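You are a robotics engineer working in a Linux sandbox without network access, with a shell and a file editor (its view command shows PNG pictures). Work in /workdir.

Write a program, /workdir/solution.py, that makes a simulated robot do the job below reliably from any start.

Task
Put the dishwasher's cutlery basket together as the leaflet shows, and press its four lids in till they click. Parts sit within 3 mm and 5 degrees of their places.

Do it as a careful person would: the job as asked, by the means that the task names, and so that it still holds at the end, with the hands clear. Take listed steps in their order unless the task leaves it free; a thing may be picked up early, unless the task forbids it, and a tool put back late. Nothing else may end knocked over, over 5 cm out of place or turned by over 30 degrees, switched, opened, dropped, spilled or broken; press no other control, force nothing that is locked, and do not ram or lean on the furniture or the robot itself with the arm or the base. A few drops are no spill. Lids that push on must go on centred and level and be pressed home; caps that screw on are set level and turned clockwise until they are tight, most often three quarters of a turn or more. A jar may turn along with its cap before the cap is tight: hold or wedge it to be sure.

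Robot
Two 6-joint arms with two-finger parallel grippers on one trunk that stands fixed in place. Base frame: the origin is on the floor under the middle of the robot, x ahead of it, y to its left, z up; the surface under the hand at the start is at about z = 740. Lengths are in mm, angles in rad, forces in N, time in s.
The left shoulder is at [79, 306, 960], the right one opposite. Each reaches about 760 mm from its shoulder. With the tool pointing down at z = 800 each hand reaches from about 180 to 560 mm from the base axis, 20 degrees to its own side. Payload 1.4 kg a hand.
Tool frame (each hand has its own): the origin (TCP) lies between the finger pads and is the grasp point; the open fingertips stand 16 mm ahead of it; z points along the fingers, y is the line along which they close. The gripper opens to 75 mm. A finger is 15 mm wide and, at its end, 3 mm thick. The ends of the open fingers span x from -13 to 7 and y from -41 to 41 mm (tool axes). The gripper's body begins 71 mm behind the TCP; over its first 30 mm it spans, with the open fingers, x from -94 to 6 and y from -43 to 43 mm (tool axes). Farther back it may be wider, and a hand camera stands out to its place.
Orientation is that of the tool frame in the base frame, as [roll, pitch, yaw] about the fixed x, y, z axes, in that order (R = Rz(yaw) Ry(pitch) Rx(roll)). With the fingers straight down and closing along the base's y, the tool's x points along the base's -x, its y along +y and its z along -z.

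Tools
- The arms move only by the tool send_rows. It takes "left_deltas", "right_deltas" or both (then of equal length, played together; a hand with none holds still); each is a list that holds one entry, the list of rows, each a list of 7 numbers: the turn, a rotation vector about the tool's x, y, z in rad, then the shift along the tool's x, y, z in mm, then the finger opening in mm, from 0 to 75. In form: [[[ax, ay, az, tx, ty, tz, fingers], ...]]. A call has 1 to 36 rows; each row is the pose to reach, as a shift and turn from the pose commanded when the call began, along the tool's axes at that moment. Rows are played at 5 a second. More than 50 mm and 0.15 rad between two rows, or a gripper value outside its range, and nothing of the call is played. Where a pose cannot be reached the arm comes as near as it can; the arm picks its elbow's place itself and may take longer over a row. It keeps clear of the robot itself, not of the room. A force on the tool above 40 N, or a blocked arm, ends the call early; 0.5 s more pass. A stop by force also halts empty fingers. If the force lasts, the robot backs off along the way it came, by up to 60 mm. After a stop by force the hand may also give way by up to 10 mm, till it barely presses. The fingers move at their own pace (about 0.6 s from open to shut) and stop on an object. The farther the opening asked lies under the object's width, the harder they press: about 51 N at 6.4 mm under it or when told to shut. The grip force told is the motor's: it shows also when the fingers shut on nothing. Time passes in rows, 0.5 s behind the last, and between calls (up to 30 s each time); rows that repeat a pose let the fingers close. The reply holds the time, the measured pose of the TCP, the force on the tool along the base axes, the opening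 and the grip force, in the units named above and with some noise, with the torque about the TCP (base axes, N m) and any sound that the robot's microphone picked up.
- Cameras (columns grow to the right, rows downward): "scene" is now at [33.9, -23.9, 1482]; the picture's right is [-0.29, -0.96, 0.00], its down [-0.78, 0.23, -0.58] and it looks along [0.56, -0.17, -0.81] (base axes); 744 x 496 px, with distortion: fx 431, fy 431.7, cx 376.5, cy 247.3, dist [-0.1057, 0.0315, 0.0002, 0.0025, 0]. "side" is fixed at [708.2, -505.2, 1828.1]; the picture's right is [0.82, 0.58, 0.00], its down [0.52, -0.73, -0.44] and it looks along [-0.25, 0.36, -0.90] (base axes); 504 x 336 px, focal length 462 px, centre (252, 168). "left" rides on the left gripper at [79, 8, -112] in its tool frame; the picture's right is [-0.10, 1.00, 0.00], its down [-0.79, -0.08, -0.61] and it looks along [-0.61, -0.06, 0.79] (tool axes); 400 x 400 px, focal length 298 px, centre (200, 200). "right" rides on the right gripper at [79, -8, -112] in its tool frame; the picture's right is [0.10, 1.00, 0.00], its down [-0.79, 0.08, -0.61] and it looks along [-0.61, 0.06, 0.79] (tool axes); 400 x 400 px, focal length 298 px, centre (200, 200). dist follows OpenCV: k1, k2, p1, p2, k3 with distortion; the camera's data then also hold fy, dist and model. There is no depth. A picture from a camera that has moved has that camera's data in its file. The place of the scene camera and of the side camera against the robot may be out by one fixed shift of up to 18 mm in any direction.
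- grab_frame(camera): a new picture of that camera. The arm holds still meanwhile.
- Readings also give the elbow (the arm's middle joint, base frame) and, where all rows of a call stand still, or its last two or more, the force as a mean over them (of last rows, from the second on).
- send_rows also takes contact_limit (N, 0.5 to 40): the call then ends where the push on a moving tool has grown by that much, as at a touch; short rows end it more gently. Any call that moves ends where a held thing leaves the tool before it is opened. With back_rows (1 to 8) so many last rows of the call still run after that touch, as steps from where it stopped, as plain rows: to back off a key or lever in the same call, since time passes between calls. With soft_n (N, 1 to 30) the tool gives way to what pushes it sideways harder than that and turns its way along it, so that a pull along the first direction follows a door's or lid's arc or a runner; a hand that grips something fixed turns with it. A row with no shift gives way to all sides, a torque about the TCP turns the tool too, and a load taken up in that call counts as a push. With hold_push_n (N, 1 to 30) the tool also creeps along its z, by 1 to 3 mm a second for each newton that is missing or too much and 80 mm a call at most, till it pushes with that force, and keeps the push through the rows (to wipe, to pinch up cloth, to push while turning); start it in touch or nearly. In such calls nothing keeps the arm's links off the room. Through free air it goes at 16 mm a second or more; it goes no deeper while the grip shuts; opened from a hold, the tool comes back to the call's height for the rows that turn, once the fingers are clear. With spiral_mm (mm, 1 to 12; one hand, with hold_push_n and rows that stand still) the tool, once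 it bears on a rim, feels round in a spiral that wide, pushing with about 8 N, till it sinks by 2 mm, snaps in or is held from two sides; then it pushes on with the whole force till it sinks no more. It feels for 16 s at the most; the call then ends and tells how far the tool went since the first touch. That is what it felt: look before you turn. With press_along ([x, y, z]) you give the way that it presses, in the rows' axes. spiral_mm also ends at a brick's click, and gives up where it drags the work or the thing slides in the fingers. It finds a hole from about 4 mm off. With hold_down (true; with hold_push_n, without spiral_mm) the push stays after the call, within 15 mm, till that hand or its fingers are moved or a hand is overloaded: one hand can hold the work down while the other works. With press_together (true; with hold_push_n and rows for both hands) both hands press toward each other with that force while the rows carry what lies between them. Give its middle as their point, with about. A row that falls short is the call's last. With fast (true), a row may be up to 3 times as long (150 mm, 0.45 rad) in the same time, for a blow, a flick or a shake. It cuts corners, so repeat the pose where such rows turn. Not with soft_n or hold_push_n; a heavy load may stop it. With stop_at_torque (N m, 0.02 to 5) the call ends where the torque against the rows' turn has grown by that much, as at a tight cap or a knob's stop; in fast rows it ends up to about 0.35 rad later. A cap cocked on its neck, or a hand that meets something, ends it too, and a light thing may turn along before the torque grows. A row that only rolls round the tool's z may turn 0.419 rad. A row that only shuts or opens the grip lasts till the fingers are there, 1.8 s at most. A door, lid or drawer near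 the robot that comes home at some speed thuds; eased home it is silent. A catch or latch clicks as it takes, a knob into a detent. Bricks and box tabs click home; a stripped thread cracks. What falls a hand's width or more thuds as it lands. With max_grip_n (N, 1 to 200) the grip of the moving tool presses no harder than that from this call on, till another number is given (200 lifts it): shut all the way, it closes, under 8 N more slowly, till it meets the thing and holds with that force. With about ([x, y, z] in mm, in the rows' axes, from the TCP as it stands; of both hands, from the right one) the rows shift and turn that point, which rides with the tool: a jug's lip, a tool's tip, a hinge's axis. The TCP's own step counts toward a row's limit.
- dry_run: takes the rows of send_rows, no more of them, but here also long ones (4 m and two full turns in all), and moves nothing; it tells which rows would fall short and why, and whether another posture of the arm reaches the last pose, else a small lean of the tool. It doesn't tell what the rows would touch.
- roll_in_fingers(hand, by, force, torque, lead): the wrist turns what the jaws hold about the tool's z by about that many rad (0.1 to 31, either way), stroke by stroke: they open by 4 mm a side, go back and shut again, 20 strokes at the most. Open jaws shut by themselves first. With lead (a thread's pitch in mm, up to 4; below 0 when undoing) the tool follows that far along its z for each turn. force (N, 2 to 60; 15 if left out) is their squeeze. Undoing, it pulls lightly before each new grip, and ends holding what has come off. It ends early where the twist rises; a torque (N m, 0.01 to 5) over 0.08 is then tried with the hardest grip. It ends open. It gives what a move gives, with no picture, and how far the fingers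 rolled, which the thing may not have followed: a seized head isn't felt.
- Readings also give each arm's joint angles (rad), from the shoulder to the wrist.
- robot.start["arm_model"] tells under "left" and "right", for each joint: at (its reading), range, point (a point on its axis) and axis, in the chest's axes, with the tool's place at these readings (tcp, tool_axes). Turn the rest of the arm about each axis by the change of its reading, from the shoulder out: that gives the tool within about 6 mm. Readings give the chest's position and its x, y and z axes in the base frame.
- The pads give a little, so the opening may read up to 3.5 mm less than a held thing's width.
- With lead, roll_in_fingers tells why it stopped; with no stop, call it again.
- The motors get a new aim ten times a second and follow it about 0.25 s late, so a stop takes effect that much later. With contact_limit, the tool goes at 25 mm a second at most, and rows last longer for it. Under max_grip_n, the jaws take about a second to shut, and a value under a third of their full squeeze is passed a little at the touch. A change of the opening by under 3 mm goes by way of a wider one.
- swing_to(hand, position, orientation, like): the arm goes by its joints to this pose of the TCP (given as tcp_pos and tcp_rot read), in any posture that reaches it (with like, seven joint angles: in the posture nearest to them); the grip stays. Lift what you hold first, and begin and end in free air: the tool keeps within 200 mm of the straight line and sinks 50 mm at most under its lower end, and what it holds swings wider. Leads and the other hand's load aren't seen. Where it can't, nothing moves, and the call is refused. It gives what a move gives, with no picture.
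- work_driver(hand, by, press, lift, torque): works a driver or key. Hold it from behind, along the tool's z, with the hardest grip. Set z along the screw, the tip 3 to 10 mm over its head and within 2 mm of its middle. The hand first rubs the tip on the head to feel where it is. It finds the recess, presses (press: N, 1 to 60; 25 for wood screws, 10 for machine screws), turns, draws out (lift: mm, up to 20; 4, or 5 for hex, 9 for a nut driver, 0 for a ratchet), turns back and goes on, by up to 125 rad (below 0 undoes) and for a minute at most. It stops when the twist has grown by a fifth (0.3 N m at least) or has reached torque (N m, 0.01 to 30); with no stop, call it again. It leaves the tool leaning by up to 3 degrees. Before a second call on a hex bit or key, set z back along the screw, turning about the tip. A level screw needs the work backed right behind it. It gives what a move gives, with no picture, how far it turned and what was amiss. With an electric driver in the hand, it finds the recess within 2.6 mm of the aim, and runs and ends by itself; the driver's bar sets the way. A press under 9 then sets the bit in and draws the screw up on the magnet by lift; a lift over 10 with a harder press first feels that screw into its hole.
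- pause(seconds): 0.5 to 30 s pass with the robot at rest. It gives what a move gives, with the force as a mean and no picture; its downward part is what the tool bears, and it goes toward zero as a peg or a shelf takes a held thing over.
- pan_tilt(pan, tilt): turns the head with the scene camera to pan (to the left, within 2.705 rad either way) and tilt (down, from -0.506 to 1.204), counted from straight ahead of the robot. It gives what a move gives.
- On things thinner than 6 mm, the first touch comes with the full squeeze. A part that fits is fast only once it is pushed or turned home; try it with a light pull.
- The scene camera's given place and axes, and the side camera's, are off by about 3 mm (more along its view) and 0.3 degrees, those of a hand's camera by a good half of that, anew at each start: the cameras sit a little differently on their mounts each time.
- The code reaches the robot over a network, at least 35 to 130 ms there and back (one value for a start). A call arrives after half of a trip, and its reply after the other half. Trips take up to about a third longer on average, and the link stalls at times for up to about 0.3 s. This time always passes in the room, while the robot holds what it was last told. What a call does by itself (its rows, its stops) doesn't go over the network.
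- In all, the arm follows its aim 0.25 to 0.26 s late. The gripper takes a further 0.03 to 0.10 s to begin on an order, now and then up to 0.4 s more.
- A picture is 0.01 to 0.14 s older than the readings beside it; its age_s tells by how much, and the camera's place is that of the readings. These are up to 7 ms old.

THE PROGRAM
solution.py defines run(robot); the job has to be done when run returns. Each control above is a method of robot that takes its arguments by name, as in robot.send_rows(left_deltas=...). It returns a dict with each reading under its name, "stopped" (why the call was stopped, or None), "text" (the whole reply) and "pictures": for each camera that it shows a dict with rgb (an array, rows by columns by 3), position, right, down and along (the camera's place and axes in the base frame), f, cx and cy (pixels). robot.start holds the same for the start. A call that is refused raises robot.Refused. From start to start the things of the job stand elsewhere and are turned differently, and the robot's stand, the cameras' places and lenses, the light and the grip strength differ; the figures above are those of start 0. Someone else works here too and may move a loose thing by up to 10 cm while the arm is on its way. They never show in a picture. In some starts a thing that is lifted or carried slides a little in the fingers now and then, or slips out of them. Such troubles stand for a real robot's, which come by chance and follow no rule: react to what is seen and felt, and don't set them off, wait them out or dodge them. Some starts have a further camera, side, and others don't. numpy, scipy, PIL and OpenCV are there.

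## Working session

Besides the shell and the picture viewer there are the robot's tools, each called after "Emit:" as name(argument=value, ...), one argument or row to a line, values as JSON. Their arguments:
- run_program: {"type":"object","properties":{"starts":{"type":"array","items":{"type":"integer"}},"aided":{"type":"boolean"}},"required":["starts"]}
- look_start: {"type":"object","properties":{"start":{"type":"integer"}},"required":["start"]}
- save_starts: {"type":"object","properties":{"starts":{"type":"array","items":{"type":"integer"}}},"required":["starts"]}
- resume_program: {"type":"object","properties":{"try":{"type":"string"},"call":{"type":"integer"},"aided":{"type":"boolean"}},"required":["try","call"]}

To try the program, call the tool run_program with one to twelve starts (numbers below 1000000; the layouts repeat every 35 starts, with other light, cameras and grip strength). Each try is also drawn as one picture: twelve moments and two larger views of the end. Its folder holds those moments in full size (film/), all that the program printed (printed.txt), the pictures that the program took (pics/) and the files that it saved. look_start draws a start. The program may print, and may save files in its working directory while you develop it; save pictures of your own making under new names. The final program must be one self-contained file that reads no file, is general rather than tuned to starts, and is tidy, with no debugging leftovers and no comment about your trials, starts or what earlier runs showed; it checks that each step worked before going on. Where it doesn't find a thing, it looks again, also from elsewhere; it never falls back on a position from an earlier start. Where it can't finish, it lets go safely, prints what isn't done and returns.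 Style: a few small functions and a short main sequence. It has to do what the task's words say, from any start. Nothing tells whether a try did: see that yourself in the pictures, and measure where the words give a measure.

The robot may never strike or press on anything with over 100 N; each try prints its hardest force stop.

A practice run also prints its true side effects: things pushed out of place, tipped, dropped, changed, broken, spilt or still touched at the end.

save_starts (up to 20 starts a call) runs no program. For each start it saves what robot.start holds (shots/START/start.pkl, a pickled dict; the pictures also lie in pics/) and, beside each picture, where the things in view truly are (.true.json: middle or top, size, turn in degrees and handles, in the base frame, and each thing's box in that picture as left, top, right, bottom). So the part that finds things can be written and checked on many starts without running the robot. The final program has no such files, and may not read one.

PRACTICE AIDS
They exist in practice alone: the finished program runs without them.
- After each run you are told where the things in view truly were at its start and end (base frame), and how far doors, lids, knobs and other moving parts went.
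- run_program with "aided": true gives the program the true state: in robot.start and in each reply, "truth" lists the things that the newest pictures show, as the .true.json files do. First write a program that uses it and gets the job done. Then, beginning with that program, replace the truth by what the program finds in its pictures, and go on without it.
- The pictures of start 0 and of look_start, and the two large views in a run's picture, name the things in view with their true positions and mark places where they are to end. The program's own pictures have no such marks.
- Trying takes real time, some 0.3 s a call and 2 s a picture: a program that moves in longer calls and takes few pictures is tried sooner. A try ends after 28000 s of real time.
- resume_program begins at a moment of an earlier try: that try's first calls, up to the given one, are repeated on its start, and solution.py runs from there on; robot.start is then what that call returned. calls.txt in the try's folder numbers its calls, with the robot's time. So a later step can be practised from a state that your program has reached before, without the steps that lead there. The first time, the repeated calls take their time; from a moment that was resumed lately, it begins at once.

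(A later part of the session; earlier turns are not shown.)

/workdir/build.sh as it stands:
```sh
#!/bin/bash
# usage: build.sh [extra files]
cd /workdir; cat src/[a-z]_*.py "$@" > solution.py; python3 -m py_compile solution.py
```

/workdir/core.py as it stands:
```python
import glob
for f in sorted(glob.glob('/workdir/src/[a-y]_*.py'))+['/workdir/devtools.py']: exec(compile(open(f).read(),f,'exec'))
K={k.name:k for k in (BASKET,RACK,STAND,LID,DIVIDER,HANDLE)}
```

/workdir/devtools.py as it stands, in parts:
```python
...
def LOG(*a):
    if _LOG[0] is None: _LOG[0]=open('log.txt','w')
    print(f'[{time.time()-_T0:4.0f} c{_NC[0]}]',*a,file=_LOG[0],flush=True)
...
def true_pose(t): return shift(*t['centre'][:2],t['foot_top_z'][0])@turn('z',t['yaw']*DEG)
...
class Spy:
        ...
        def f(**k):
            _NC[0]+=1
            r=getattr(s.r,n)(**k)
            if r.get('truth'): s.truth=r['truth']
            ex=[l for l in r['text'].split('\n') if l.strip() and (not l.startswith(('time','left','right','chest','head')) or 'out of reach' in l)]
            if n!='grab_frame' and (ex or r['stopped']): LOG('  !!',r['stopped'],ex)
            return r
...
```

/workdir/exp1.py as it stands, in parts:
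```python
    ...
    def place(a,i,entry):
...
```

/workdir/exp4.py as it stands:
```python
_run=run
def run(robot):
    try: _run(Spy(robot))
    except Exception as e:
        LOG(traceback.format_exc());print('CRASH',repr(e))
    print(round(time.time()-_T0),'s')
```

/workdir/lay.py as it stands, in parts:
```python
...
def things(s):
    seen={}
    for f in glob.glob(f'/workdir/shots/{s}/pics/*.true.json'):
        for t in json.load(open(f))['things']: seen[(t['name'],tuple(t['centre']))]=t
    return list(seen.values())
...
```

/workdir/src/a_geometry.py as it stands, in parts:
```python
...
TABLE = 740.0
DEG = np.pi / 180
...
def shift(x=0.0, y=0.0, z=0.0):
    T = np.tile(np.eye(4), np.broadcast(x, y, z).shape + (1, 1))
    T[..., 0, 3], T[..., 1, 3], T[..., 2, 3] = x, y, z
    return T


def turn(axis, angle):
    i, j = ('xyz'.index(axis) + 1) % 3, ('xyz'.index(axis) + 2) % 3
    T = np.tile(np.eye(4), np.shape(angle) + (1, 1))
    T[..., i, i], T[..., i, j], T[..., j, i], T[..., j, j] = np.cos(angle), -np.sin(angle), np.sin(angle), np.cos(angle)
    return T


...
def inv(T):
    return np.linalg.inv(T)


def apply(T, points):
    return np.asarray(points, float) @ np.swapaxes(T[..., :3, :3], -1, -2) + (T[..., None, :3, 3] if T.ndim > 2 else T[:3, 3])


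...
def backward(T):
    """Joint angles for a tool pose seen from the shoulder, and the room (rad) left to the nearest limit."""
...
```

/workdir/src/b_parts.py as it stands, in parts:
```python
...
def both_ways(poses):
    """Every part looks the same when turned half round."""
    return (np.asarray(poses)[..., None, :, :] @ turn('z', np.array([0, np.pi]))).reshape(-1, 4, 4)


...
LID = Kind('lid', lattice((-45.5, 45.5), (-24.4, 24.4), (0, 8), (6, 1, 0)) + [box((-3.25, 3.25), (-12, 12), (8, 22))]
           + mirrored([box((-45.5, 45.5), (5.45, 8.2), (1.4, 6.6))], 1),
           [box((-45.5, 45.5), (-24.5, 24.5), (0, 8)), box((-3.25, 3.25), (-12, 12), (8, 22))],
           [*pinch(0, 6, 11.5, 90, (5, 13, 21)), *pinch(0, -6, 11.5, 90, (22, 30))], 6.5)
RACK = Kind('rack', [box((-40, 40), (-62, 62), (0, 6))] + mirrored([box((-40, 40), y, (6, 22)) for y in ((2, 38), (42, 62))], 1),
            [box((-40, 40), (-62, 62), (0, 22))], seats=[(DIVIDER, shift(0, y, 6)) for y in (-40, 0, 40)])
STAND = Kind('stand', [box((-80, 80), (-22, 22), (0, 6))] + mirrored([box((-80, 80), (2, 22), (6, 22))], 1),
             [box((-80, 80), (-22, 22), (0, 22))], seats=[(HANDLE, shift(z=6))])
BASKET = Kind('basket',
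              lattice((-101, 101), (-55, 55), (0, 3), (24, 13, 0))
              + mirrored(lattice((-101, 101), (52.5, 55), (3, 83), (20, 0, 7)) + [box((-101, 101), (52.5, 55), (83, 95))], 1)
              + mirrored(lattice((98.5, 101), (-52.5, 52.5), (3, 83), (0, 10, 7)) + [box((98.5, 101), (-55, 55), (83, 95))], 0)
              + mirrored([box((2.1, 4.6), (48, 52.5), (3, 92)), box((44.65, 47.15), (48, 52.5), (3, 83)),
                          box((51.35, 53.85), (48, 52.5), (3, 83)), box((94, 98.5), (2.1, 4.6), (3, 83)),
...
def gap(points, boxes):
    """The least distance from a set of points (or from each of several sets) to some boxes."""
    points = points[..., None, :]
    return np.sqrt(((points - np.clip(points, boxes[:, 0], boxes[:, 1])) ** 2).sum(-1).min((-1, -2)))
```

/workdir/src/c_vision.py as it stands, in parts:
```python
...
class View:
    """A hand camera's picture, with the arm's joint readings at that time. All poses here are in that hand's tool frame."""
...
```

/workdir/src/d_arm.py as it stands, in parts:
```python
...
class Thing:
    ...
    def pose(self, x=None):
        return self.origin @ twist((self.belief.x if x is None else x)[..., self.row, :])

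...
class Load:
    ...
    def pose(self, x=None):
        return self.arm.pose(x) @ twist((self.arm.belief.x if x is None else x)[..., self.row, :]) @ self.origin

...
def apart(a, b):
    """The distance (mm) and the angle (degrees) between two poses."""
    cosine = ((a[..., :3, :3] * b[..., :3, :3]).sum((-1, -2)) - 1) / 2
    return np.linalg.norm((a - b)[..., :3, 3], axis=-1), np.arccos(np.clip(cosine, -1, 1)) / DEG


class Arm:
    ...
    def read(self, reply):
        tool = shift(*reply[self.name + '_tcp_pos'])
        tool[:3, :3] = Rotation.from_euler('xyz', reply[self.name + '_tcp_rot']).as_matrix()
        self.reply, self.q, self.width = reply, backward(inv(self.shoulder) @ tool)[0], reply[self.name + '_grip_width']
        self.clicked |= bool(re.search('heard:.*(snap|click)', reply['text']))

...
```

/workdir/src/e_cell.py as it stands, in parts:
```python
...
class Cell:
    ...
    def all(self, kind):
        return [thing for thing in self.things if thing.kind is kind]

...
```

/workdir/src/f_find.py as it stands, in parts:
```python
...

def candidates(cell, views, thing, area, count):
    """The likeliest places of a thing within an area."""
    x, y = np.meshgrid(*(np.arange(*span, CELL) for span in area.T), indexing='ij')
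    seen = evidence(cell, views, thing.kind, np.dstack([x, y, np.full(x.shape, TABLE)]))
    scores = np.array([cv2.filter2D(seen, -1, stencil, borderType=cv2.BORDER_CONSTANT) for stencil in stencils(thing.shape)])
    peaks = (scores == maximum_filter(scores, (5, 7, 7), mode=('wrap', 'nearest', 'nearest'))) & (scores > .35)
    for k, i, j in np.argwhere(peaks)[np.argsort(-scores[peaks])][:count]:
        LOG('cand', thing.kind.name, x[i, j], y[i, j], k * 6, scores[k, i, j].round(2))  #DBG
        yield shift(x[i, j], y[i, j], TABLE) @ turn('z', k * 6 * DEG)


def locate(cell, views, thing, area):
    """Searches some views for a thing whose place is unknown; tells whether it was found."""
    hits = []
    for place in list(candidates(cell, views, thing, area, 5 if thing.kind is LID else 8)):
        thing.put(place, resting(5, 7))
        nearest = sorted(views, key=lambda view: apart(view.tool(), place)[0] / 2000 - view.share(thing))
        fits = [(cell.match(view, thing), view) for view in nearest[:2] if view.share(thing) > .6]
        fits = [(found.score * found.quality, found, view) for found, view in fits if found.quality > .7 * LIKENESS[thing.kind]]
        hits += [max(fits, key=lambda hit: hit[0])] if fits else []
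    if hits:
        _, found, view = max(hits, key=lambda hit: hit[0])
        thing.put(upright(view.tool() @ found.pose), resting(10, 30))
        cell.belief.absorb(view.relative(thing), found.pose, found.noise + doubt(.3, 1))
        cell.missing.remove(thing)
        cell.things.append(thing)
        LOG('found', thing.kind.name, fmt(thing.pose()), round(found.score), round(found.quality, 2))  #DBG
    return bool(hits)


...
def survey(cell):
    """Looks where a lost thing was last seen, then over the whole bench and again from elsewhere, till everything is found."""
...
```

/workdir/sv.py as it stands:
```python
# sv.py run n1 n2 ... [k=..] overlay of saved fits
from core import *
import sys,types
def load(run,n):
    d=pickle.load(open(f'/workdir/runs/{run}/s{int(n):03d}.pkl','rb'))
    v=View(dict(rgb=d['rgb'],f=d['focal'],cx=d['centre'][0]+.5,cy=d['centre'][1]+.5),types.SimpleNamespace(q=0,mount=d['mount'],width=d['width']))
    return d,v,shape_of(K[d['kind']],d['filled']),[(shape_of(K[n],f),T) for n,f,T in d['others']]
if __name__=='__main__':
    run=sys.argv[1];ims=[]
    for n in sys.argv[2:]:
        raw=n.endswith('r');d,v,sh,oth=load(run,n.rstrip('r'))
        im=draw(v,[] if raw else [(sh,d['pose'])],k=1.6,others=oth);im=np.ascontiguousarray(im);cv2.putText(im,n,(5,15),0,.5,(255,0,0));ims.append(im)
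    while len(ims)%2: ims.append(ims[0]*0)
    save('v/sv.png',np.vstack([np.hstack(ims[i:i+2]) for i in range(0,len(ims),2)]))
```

```bash
cd /workdir; cat /tmp/fk0.txt; grep -c RETRY runs/023_*/log.txt; grep -h "found" runs/023_start6/log.txt | tr -s ' '
```

```text
0 ok 2s ['r 560,-107,-95>430,-130,-120 n2 e0.21'] aside 2 rooms 0.21 spare -1.3
1 ok 2s ['r 430,-94,34>430,-100,-0 n0 e0.36'] aside 2 rooms 0.18 spare -1.6
2 ok 1s ['r 498,5,-64>505,5,-90 n0 e0.23'] aside 1 rooms 0.23 spare -2.9
3 ok 2s ['r 560,-35,-89>460,-70,-105 n1 e0.24'] aside 2 rooms 0.24 spare -2.2
4 ok 2s ['r 530,-61,-89>460,-70,-105 n2 e0.24'] aside 2 rooms 0.09 spare -1.2
5 ok 2s ['r 565,-23,-3>460,5,0 n2 e0.19'] aside 3 rooms 0.19 spare -7.1
6 ok 2s ['r 513,-12,93>505,-10,90 n1 e0.14'] aside 2 rooms 0.14 spare -1.0
7 ok 2s ['r 507,-75,-115>460,-70,-105 n1 e0.24'] aside 1 rooms 0.24 spare -0.9
8 ok 1s ['r 489,-47,-94>475,-25,-90 n0 e0.26'] aside 0 rooms 0.26 spare -2.0
9 ok 3s ['r 543,-71,-87>460,-85,-105 n2 e0.13'] aside 2 rooms 0.13 spare -2.2
10 ok 2s ['r 536,-50,80>460,-40,75 n1 e0.35'] aside 2 rooms 0.33 spare -1.2
11 ok 1s [] aside 1 rooms 0.34 spare -1.0
12 ok 1s ['r 526,-115,-94>520,-115,-90 n0 e0.14'] aside 1 rooms 0.14 spare -1.2
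13 ok 1s [] aside 2 rooms 0.11 spare -2.8
14 ok 2s ['r 509,-99,-2>415,-85,-0 n1 e0.16'] aside 2 rooms 0.16 spare -2.9
15 ok 1s ['r 525,-52,68>490,-25,75 n0 e0.11'] aside 1 rooms 0.09 spare -0.8
16 ok 1s [] aside 1 rooms 0.32 spare -2.1
17 ok 1s [] aside 1 rooms 0.37 spare -1.1
18 ok 2s ['l 491,-78,163>445,-25,180 n0 e0.22'] aside 1 rooms 0.14 spare -2.7
19 ['trouble: a lid is out of reach', 'not put in: lid'] 4s ['l 417,-144,-178>415,-115,-165 n0 e0.13'] aside 0 rooms 0.32 spare -0.5
20 ok 1s ['l 500,-83,-43>460,-70,-105 n0 e0.24'] aside 0 rooms 0.09 spare -2.3
21 ok 3s ['l 557,46,-10>460,20,-0 n2 e0.24'] aside 2 rooms 0.24 spare -12.4
22 ok 1s [] aside 2 rooms 0.3 spare -2.9
23 ok 2s ['r 533,-107,177>415,-145,-150 n1 e0.21'] aside 1 rooms 0.21 spare 0.0
24 ok 2s ['r 615,-19,20>475,-25,60 n3 e0.12'] aside 4 rooms 0.12 spare -13.7
25 ok 1s ['r 472,-120,-144>460,-115,-120 n0 e0.16'] aside 1 rooms 0.16 spare -1.9
26 ok 1s [] aside 0 rooms 0.3 spare -1.9
27 ok 2s ['r 508,-135,11>400,-130,15 n1 e0.17'] aside 1 rooms 0.17 spare -2.3
28 ok 1s ['r 512,26,-172>490,65,-135 n0 e0.32'] aside 0 rooms 0.32 spare -2.8
29 ok 1s ['l 556,91,-103>520,95,-105 n1 e0.23'] aside 1 rooms 0.23 spare -1.2
30 ok 3s ['r 519,-68,-86>445,-85,-105 n2 e0.25'] aside 3 rooms 0.17 spare -2.7
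31 ok 1s ['r 522,8,-80>505,5,-90 n0 e0.23'] aside 1 rooms 0.23 spare -1.6
32 ok 1s [] aside 0 rooms 0.1 spare -0.7
33 ok 1s [] aside 2 rooms 0.3 spare -1.8
34 ok 1s ['r 480,-113,-116>460,-130,-135 n0 e0.2'] aside 1 rooms 0.13 spare -2.8
runs/023_start0/log.txt:0
runs/023_start1/log.txt:0
runs/023_start2/log.txt:0
runs/023_start3/log.txt:1
runs/023_start4/log.txt:0
runs/023_start5/log.txt:0
runs/023_start6/log.txt:0
runs/023_start7/log.txt:0
[ 17 c9] found lid [276.2 -90.3 740. ] [ -0. 0. 159.9] 5 0.39
[ 18 c9] found lid [276.8 -90.9 740. ] [ 0. -0. 159.3] 5 0.71
[ 19 c9] found lid [276.9 -90.8 740. ] [ 0. -0. 159.3] 5 0.88
[ 20 c9] found lid [276.9 -90.8 740. ] [ 0. -0. 159.4] 5 0.87
[ 63 c18] found basket [514.8 -8.5 740. ] [ 0. -0. 94.] 41 0.31
[ 73 c18] found rack [515.9 205.7 740. ] [-0. 0. -0.9] 22 0.76
[ 76 c18] found stand [ 425. -224.4 740. ] [ -0. -0. 152.] 33 0.58
```

```bash
cd /workdir && head -40 runs/023_start6/log.txt | tr -s ' ' | cut -c1-170; for i in 0 1 2 3 4 5 7; do echo $i; grep -h "found" runs/023_start$i/log.txt | tr -s ' '; done
```

```text
[ 0 c0] travel right [ 260. -400. 1000.] [180. 0. 180.] arc 0 spare 122.7
[ 3 c1] travel left [192.5 238.8 977. ] [180. 10. 158.2] arc 0 spare 69.2
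[ 7 c3] travel left [289.7 156.1 977. ] [180. 10. 149.5] arc 0 spare 70.5
[ 10 c5] travel left [427.8 209.6 977. ] [180. 10. 167.4] arc 0 spare 128.9
[ 14 c7] travel left [395.5 72.1 965.3] [180. 15. 146.9] arc 0 spare 173.6
[ 17 c9] cand lid 374.0 -40.0 72 1.04
[ 17 c9] cand lid 270.0 -80.0 162 0.98
[ 17 c9] cand lid 446.0 -384.0 0 0.47
[ 17 c9] cand lid 466.0 -404.0 90 0.46
[ 17 c9] cand lid 382.0 116.0 120 0.45
[ 17 c9] see#1 left Thing lid s 3.8 q 0.39 innov [ 0.35 -0.2 -0.43 -3.25 -7.75 -5.6 ]
[ 17 c9] see#2 left Thing lid s 5.2 q 0.39 innov [-0.26 -0.24 -1.88 -7.12 6.66 -6.79]
[ 17 c9] found lid [276.2 -90.3 740. ] [ -0. 0. 159.9] 5 0.39
[ 18 c9] cand lid 382.0 -48.0 72 1.11
[ 18 c9] cand lid 390.0 108.0 114 0.47
[ 18 c9] cand lid 458.0 -404.0 0 0.44
[ 18 c9] cand lid 478.0 -420.0 90 0.39
[ 18 c9] cand lid 274.0 -88.0 156 0.37
[ 18 c9] see#3 left Thing lid s 4.2 q 0.43 innov [ 0.17 0.05 -0.34 -2.11 -3.19 -2.04]
[ 18 c9] see#4 left Thing lid s 0.6 q 0.2 innov [-0.14 0.23 -0.41 -4.58 1.71 3.1 ]
[ 18 c9] see#5 left Thing lid s 4.8 q 0.71 innov [ 0.13 -0.1 3.25 -3.63 1.58 0.03]
[ 18 c9] found lid [276.8 -90.9 740. ] [ 0. -0. 159.3] 5 0.71
[ 19 c9] cand lid 382.0 -48.0 72 1.11
[ 19 c9] cand lid 390.0 108.0 114 0.47
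[ 19 c9] cand lid 458.0 -404.0 0 0.44
[ 19 c9] cand lid 478.0 -420.0 90 0.39
[ 19 c9] cand lid 274.0 -88.0 156 0.38
[ 19 c9] see#6 left Thing lid s 4.1 q 0.42 innov [ 0.1 0.08 -0.17 -0.91 -1.93 -0.9 ]
[ 19 c9] see#7 left Thing lid s 0.6 q 0.19 innov [-0.13 0.25 -0.49 -4.8 1.38 2.98]
[ 19 c9] see#8 left Thing lid s 4.6 q 0.88 innov [ 0.15 -0.09 3.28 -3.69 1.46 0.06]
[ 19 c9] found lid [276.9 -90.8 740. ] [ 0. -0. 159.3] 5 0.88
[ 20 c9] cand lid 382.0 -48.0 72 1.11
[ 20 c9] cand lid 390.0 108.0 114 0.47
[ 20 c9] cand lid 458.0 -404.0 0 0.44
[ 20 c9] cand lid 478.0 -420.0 90 0.39
[ 20 c9] cand lid 274.0 -88.0 156 0.38
[ 20 c9] see#9 left Thing lid s 4.2 q 0.44 innov [ 0.13 0.06 -0.45 -1.91 -2.97 -1.7 ]
[ 20 c9] see#10 left Thing lid s 0.6 q 0.19 innov [-0.11 0.23 -0.34 -4.84 1.22 2.68]
[ 20 c9] see#11 left Thing lid s 4.6 q 0.87 innov [ 0.16 -0.09 3.3 -3.73 1.39 0.07]
[ 20 c9] found lid [276.9 -90.8 740. ] [ 0. -0. 159.4] 5 0.87
0
[ 16 c9] found lid [314.6 119.9 740. ] [ 0. -0. 1.8] 6 0.38
[ 16 c9] found lid [315.5 119.2 740. ] [0. 0. 1.9] 7 0.5
[ 16 c9] found lid [315.8 119.1 740. ] [0. 0. 1.4] 5 0.55
[ 17 c9] found lid [315.9 119. 740. ] [-0. -0. 1.8] 4 0.62
[ 60 c18] found basket [562.9 -99.7 740. ] [-0. 0. 86.] 42 0.28
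[ 69 c18] found rack [542.9 88.8 740. ] [-0. 0. 8.] 21 0.39
[ 72 c18] found stand [ 518.5 -322.8 740. ] [-0. -0. 25.4] 34 0.42
1
[ 17 c9] found lid [228.6 150.1 740. ] [-0. 0. 46.4] 14 0.56
[ 17 c9] found lid [228.4 150.4 740. ] [-0. 0. 45.9] 14 0.56
[ 18 c9] found lid [228.4 150.4 740. ] [-0. 0. 46.] 12 0.52
[ 18 c9] found lid [214.6 35.8 740. ] [ 0. -0. 95.3] 10 0.5
[ 56 c18] found basket [429.7 -96.3 740. ] [-0. 0. 32.9] 47 0.32
[ 65 c18] found rack [424. 88.4 740. ] [-0. -0. 3.4] 30 0.38
[ 71 c18] found stand [ 437.1 -305.4 740. ] [-0. 0. 0.4] 16 0.82
2
[ 17 c9] found lid [291.6 206.2 740. ] [-0. -0. 20.] 13 0.63
[ 18 c9] found lid [266.7 107.5 740. ] [ -0. 0. 102.] 11 0.55
[ 18 c9] found lid [ 349.7 -133.3 740. ] [ 0. 0. 82.] 5 0.51
[ 18 c9] found lid [291.3 211.2 740. ] [ 0. -0. 19.6] 11 0.64
[ 48 c18] found basket [493.8 3.8 740. ] [ -0. -0. 115.5] 36 0.26
[ 61 c18] found rack [465.6 254.6 740. ] [ 0. -0. 163.9] 32 0.55
[ 68 c18] found stand [ 505.7 -180.1 740. ] [0. 0. 2.8] 14 0.72
3
[ 20 c9] found lid [294.5 22. 740. ] [ 0. 0. 92.6] 7 0.48
[ 21 c9] found lid [ 418.8 -102.5 740. ] [ 0. 0. 89.3] 4 0.53
[ 22 c9] found lid [294.8 22.9 740. ] [ 0. 0. 92.5] 8 0.55
[ 23 c9] found lid [ 319.1 -169.5 740. ] [ 0. 0. 104.8] 4 0.47
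[ 66 c18] found basket [548.4 -46.7 740. ] [ 0. -0. 89.3] 22 0.23
[ 74 c18] found rack [529.5 137.1 740. ] [-0. 0. -1.2] 36 0.78
[ 78 c18] found stand [ 523.3 -319.9 740. ] [ 0. 0. 172.6] 18 0.48
4
[ 16 c9] found lid [338.7 192.4 740. ] [ 0. 0. 127.6] 9 0.61
[ 17 c9] found lid [338.4 192.4 740. ] [ -0. 0. 126.9] 7 0.56
[ 17 c9] found lid [338.2 192.5 740. ] [ -0. 0. 127.1] 8 0.53
[ 17 c9] found lid [338.8 192.5 740. ] [ 0. 0. 127.9] 6 0.6
[ 65 c18] found basket [536. -57.7 740. ] [ 0. 0. 92.6] 42 0.27
[ 73 c18] found rack [514.5 146.9 740. ] [-0. 0. 17.] 20 0.42
[ 78 c18] found stand [ 566.8 -242.5 740. ] [ 0. 0. 175.4] 17 0.87
5
[ 18 c9] found lid [371.4 2.1 740. ] [ 0. -0. 1.7] 5 0.48
[ 19 c9] found lid [ 366.7 -149. 740. ] [ 0. -0. 75.7] 5 0.52
[ 20 c9] found lid [371.5 1.8 740. ] [0. 0. 1.6] 5 0.47
[ 21 c9] found lid [ 367.6 -149.8 740. ] [ 0. -0. 74.8] 5 0.66
[ 67 c18] found basket [560.5 -35.2 740. ] [ 0. 0. 175.8] 27 0.27
[ 74 c18] found rack [473.3 244.6 740. ] [-0. 0. -2.] 30 0.62
[ 79 c18] found stand [ 542.7 -171.8 740. ] [ -0. -0. 172.6] 25 0.98
7
[ 18 c9] found lid [295. 148.2 740. ] [ 0. 0. 166.7] 7 0.44
[ 20 c9] found lid [293.9 149.1 740. ] [ 0. 0. 166.6] 8 0.49
[ 21 c9] found lid [293.4 149. 740. ] [ 0. 0. 166.8] 9 0.51
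[ 23 c9] found lid [288.5 12.7 740. ] [ -0. 0. 161.8] 7 0.46
[ 59 c18] found basket [503. -79.7 740. ] [ 0. 0. 64.8] 32 0.22
[ 68 c18] found rack [441. 156.8 740. ] [0. 0. 0.1] 28 0.46
[ 74 c18] found stand [ 505.4 -266.2 740. ] [ 0. -0. 174.5] 21 0.79
```

```bash
cd /workdir && cat t15.py; cat lay.py | head -20; ls runs/023_start6 | head -20; ls runs/023_start6/pics | head -5; ls runs/023_start6/pics | wc -l; du -sh runs; df -h . | tail -1
```

```text
import os
os.environ['OPENBLAS_NUM_THREADS']='1'
from sv import *
import core,glob,re
from lay import things
core.SHOW=lambda *a:None
lines=[];core.LOG=lambda *a:lines.append(' '.join(map(str,a)))
def test(r):
    n=int(r.split('start')[1]);out=pickle.load(open(r+'/survey.pkl','rb'))[0]
    robot=types.SimpleNamespace(start=pickle.load(open(f'/workdir/shots/{n%35}/start.pkl','rb')))
    cell=Cell(robot);views=[];t=time.time();lines.clear()
    for h,q,rgb,mount,w in out:
        a=cell.arms[h=='right'];a.q=q;a.width=w;a.mount[:]=mount
        views.append(View(dict(rgb=rgb,f=297.5,cx=200,cy=200),a))
    study(cell,views,views,BENCH)
    lay=things(n%35);tr=lambda n:[true_pose(t) for t in lay if n in t['name']]
    T={LID:tr('basket lid'),BASKET:tr('cutlery basket'),RACK:[shift(z=-6)@sorted(tr('basket divider'),key=lambda T:T[1,3])[1]],STAND:[shift(z=-6)@tr('basket handle')[0]]}
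    err=[]
    for th in cell.things:
        d,a=apart(both_ways(np.array(T[th.kind])),th.pose());i=np.argmin(d+a);err.append(f'{th.kind.name[0]}{d[i]:.0f}/{a[i]:.0f}')
    print(r[5:],'%.0fs'%(time.time()-t),err,'missing',[m.kind.name for m in cell.missing],flush=True)
    return cell,views
if __name__=='__main__':
    for r in sorted(glob.glob('runs/01[6-9]_*')) if len(sys.argv)<2 else ['runs/'+a for a in sys.argv[1:]]:
        test(r)
        if len(sys.argv)>1: print('\n'.join(lines))
import json,glob,numpy as np,cv2
def things(s):
    seen={}
    for f in glob.glob(f'/workdir/shots/{s}/pics/*.true.json'):
        for t in json.load(open(f))['things']: seen[(t['name'],tuple(t['centre']))]=t
    return list(seen.values())
if __name__=='__main__':
  tiles=[]
  for s in range(35):
    k=.33;W,H=int(1000*k),int(800*k)
    im=np.full((H,W,3),255,np.uint8)
    P=lambda x,y:(int((500-y)*k),int((850-x)*k))
    for t in things(s):
        c=t['centre'];sz=t['size'];a=np.radians(t['yaw']);R=np.array([[np.cos(a),-np.sin(a)],[np.sin(a),np.cos(a)]])
        pts=np.array([P(*(np.array(c[:2])+R@[i*sz[0]/2,j*sz[1]/2])) for i,j in((1,1),(1,-1),(-1,-1),(-1,1))])
        n=t['name']
        col=(255,0,0) if 'basket lid' in n else (0,0,0) if 'cutlery basket' in n and 'dishw' in n else (0,0,255) if 'divider' in n or 'handle' in n else (0,160,0)
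        cv2.polylines(im,[pts],True,col,1,cv2.LINE_AA)
    for y in(300,-300): cv2.circle(im,P(60,y),3,(0,0,0),-1); cv2.circle(im,P(60,y),int(480*k),(200,200,200),1)
    cv2.putText(im,str(s),(3,15),0,.5,(0,0,0)); cv2.rectangle(im,(0,0),(W-1,H-1),(128,128,128))
calls.txt
film
film.png
joints.pkl
log.txt
pics
printed.txt
s001.pkl
s002.pkl
s003.pkl
s004.pkl
s005.pkl
s006.pkl
s007.pkl
s008.pkl
s009.pkl
s010.pkl
s011.pkl
s012.pkl
s013.pkl
000_left.json
000_left.png
000_right.json
000_right.png
000_scene.json
86
2.0G	runs
/dev/vda        252G  3.5G   78G   5% /
```

```bash
cd /workdir && ls runs/023_start6/pics | head -30 | tr '\n' ' '; cat runs/023_start6/pics/001_left.json 2>/dev/null || cat runs/023_start6/pics/$(ls runs/023_start6/pics | grep json | sed -n 5p); head -12 runs/023_start6/calls.txt | cut -c1-200
```

```text
000_left.json 000_left.png 000_right.json 000_right.png 000_scene.json 000_scene.png 000_side.json 000_side.png 004_left.json 004_left.png 006_left.json 006_left.png 009_left.json 009_left.png 011_left.json 011_left.png 015_right.json 015_right.png 018_right.json 018_right.png 020_right.json 020_right.png 022_right.json 022_right.png 025_right.json 025_right.png 027_right.json 027_right.png 037_right.json 037_right.png {"position": [104.3, 281.2, 1073.5], "right": [0.4559, 0.8899, 0.0097], "down": [0.5873, -0.309, 0.7481], "along": [0.6687, -0.3353, -0.6636], "f": 297.5, "cx": 200.0, "cy": 200.0, "age_s": 0.02}1 3.4 s send_rows
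2 6.7 s send_rows
3 6.7 s grab_frame
4 9.1 s send_rows
5 9.2 s grab_frame
6 11.8 s send_rows
7 11.8 s grab_frame
8 14.0 s send_rows
9 14.0 s grab_frame
10 19.1 s send_rows
11 22.3 s send_rows
12 22.3 s grab_frame
```

```bash
cd /workdir && python3 - <<'E'
import re
p='src/f_find.py';s=open(p).read()
s=s.replace("""    for k, i, j in np.argwhere(peaks)[np.argsort(-scores[peaks])][:count]:
        LOG('cand', thing.kind.name, x[i, j], y[i, j], k * 6, scores[k, i, j].round(2))  #DBG
        yield shift(x[i, j], y[i, j], TABLE) @ turn('z', k * 6 * DEG)
""","""    k, i, j = np.argwhere(peaks)[np.argsort(-scores[peaks])].T
    return [place for place in shift(x[i, j], y[i, j], TABLE) @ turn('z', k * 6 * DEG) if vacant(cell, place)][:count]
""")
s=s.replace('''def candidates(cell''','''def vacant(cell, place):
    """Whether a place's middle is well off every known thing."""
    return all(gap(apply(inv(t.pose()), [place[:3, 3]]), np.array([[-t.kind.half, t.kind.half]])) > 20 for t in cell.things)


def candidates(cell''')
s=s.replace("for place in list(candidates(cell, views, thing, area, 5 if thing.kind is LID else 8)):","for place in candidates(cell, views, thing, area, 5 if thing.kind is LID else 8):")
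open(p,'w').write(s)
E
cat > t19.py <<'E'
# replay the survey of earlier runs from their pictures
import os
os.environ['OPENBLAS_NUM_THREADS']='1'
from sv import *
import core,glob,re,json
from lay import things
core.SHOW=lambda *a:None
lines=[];core.LOG=lambda *a:lines.append(' '.join(map(str,a)))
def pic(f):
    j=json.load(open(f));j['rgb']=cv2.imread(f[:-4]+'png')[...,::-1].copy();return j
def test(r):
    n=int(r.split('start')[1]);lines.clear()
    st=pickle.load(open(f'/workdir/shots/{n%35}/start.pkl','rb'))
    cell=Cell(types.SimpleNamespace(start=st));t=time.time()
    m0={a.name:a.mount.copy() for a in cell.arms}
    files={h:[f for f in sorted(glob.glob(r+f'/pics/*_{h}.json')) if '000_' not in f][:4] for h in ('left','right')}
    def glance(arm,*a):
        if not files[arm.name]: return None
        p=pic(files[arm.name].pop(0));T=shift(*p['position']);T[:3,:3]=Rotation.from_matrix(np.c_[p['right'],p['down'],p['along']]).as_matrix()
        arm.q=backward(inv(arm.shoulder)@T@inv(m0[arm.name]))[0];arm.width=.2
        return View(p,arm)
    cell.glance=glance;cell.park=lambda a:None
    try: survey(cell)
    except Trouble as e: pass
    lay=things(n%35);tr=lambda n:[true_pose(t) for t in lay if n in t['name']]
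    T={LID:tr('basket lid'),BASKET:tr('cutlery basket'),RACK:[shift(z=-6)@sorted(tr('basket divider'),key=lambda T:T[1,3])[1]],STAND:[shift(z=-6)@tr('basket handle')[0]]}
    err=[];sc=[l.split()[-2:] for l in lines if l.startswith('found')]
    for th,s in zip(cell.things,sc):
        d,a=apart(both_ways(np.array(T[th.kind])),th.pose());i=np.argmin(d+a);err.append(f'{th.kind.name[0]}{i//2}:{d[i]:.0f}/{a[i]:.0f}(s{s[0]} q{s[1]})')
    print(r[5:],'%.0fs'%(time.time()-t),*err,'missing',[m.kind.name for m in cell.missing],flush=True)
    return cell
if __name__=='__main__':
    for r in sys.argv[1:]:
        test(r)
        if len(sys.argv)==2: print('\n'.join(lines))
E
(python3 t19.py runs/023_start[0-3] > /tmp/a & python3 t19.py runs/023_start[4-7] > /tmp/b; wait; cat /tmp/a /tmp/b)
```

```text
023_start0 16s l0:2/1(s6 q0.38) l1:6/1(s4 q0.46) l2:6/1(s2 q0.43) l3:9/1(s8 q0.43) b0:7/1(s43 q0.28) r0:6/1(s20 q0.39) s0:10/1(s33 q0.42) missing []
023_start1 14s l1:8/1(s14 q0.56) l2:7/1(s10 q0.51) l3:3/1(s19 q0.68) l0:5/0(s10 q0.37) b0:5/0(s46 q0.32) r0:6/1(s30 q0.38) s0:3/0(s16 q0.82) missing []
023_start2 13s l0:13/0(s13 q0.63) l1:13/0(s11 q0.55) l3:13/0(s5 q0.49) l2:13/0(s5 q0.42) b0:12/0(s36 q0.26) r0:11/1(s32 q0.55) s0:2/0(s14 q0.72) missing []
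023_start3 17s l1:16/1(s7 q0.49) l2:18/1(s4 q0.52) l3:18/1(s4 q0.47) l0:14/0(s16 q0.66) b0:16/1(s22 q0.23) r0:14/1(s35 q0.77) s0:22/1(s18 q0.48) missing []
023_start4 17s l0:8/0(s9 q0.61) l1:7/1(s4 q0.43) l2:6/0(s4 q0.46) l3:4/1(s3 q0.49) b0:7/1(s42 q0.27) r0:9/0(s20 q0.42) s0:7/0(s21 q1.04) missing []
023_start5 16s l2:18/1(s5 q0.48) l3:20/0(s5 q0.52) l1:16/1(s9 q0.54) l0:17/1(s5 q0.49) b0:17/0(s27 q0.28) r0:14/1(s30 q0.63) s0:19/0(s25 q0.98) missing []
023_start6 18s l2:6/1(s5 q0.4) l1:5/1(s4 q0.44) l0:6/0(s11 q0.54) l3:4/1(s17 q0.69) b0:5/1(s42 q0.31) r0:7/0(s22 q0.74) s0:4/1(s33 q0.58) missing []
023_start7 17s l0:17/1(s7 q0.4) l2:15/1(s7 q0.45) l1:11/1(s5 q0.46) l3:9/1(s10 q0.52) b0:13/1(s32 q0.22) r0:18/2(s28 q0.45) s0:10/1(s20 q0.78) missing []
```

```bash
cd /workdir && ./build.sh devtools.py exp4.py; grep -v "^travel\|advance\|gauge" /tmp/fake19.log | tr -s ' ' | cut -c1-150 | head -40; python3 - <<'E'
from lay import things
for t in things(19):
    if 'basket' in t['name'] or 'stand' in t['name']: print(t['name'],t['centre'],t['yaw'])
E
```

```text
drag left [ 417. -144. 740.] [ 0. 0. -178.] -> [ 415. -115. 740.] [ 0. 0. -165.] lids 0 ease [0.13]
grasp basket miss [ 0. 0. -0. 0. 0. 0.] after [ 0. 0. -0. 0. 0. 0.] width 2.5
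plan left divider 0 grip 5 room 0.34
grasp rack miss [-0. 0. 0. 0. -0. 0.] after [-0. 0. 0. 0. -0. 0.] width 3
===== done divider 2
plan left divider 1 grip 5 room 0.34
grasp rack miss [-0. 0. 0. 0. -0. 0.] after [-0. 0. 0. 0. -0. 0.] width 3
===== done divider 1
plan left divider 2 grip 5 room 0.34
grasp rack miss [-0. 0. 0. 0. -0. 0.] after [-0. 0. 0. 0. -0. 0.] width 3
===== done divider 0
plan right handle 0 grip 0 room 0.62
grasp stand miss [-0. -0. -0. -0. 0. 0.] after [-0. -0. -0. 0. 0. 0.] width 3
===== done handle 3
plan right lid None grip 0 room 0.56
grasp lid miss [ 0. -0. -0. -0. -0. -0.] after [ 0. -0. -0. -0. -0. -0.] width 6.5
===== done lid 6
plan right lid None grip 0 room 0.32
grasp lid miss [-0. 0. 0. 0. 0. 0.] after [-0. 0. 0. 0. 0. 0.] width 6.5
===== done lid 7
plan left lid None grip 4 room 0.68
grasp lid miss [ 0. -0. -0. -0. -0. 0.] after [ 0. -0. -0. -0. -0. 0.] width 6.5
===== done lid 4
P trouble: a lid is out of reach
TROUBLE a lid is out of reach
P trouble: a lid is out of reach
TROUBLE a lid is out of reach
P trouble: a lid is out of reach
TROUBLE a lid is out of reach
P trouble: a lid is out of reach
TROUBLE a lid is out of reach
P trouble: a lid is out of reach
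TROUBLE a lid is out of reach
P trouble: a lid is out of reach
TROUBLE a lid is out of reach
P trouble: a lid is out of reach
TROUBLE a lid is out of reach
P trouble: a lid is out of reach
TROUBLE a lid is out of reach
P trouble: a lid is out of reach
dishwasher cutlery basket [417.0, -144.0, 787.0] -178.0
basket divider [461.0, 181.0, 787.0] 28.0
basket divider [480.0, 146.0, 787.0] 28.0
basket divider [499.0, 111.0, 787.0] 28.0
basket handle [405.0, -282.0, 813.0] -6.0
slotted basket lid [326.0, 154.0, 751.0] -4.0
slotted basket lid [277.0, -5.0, 751.0] -128.0
slotted basket lid [240.0, -160.0, 751.0] 59.0
slotted basket lid [228.0, -269.0, 751.0] 18.0
handle stand [405.0, -282.0, 751.0] -6.0
```

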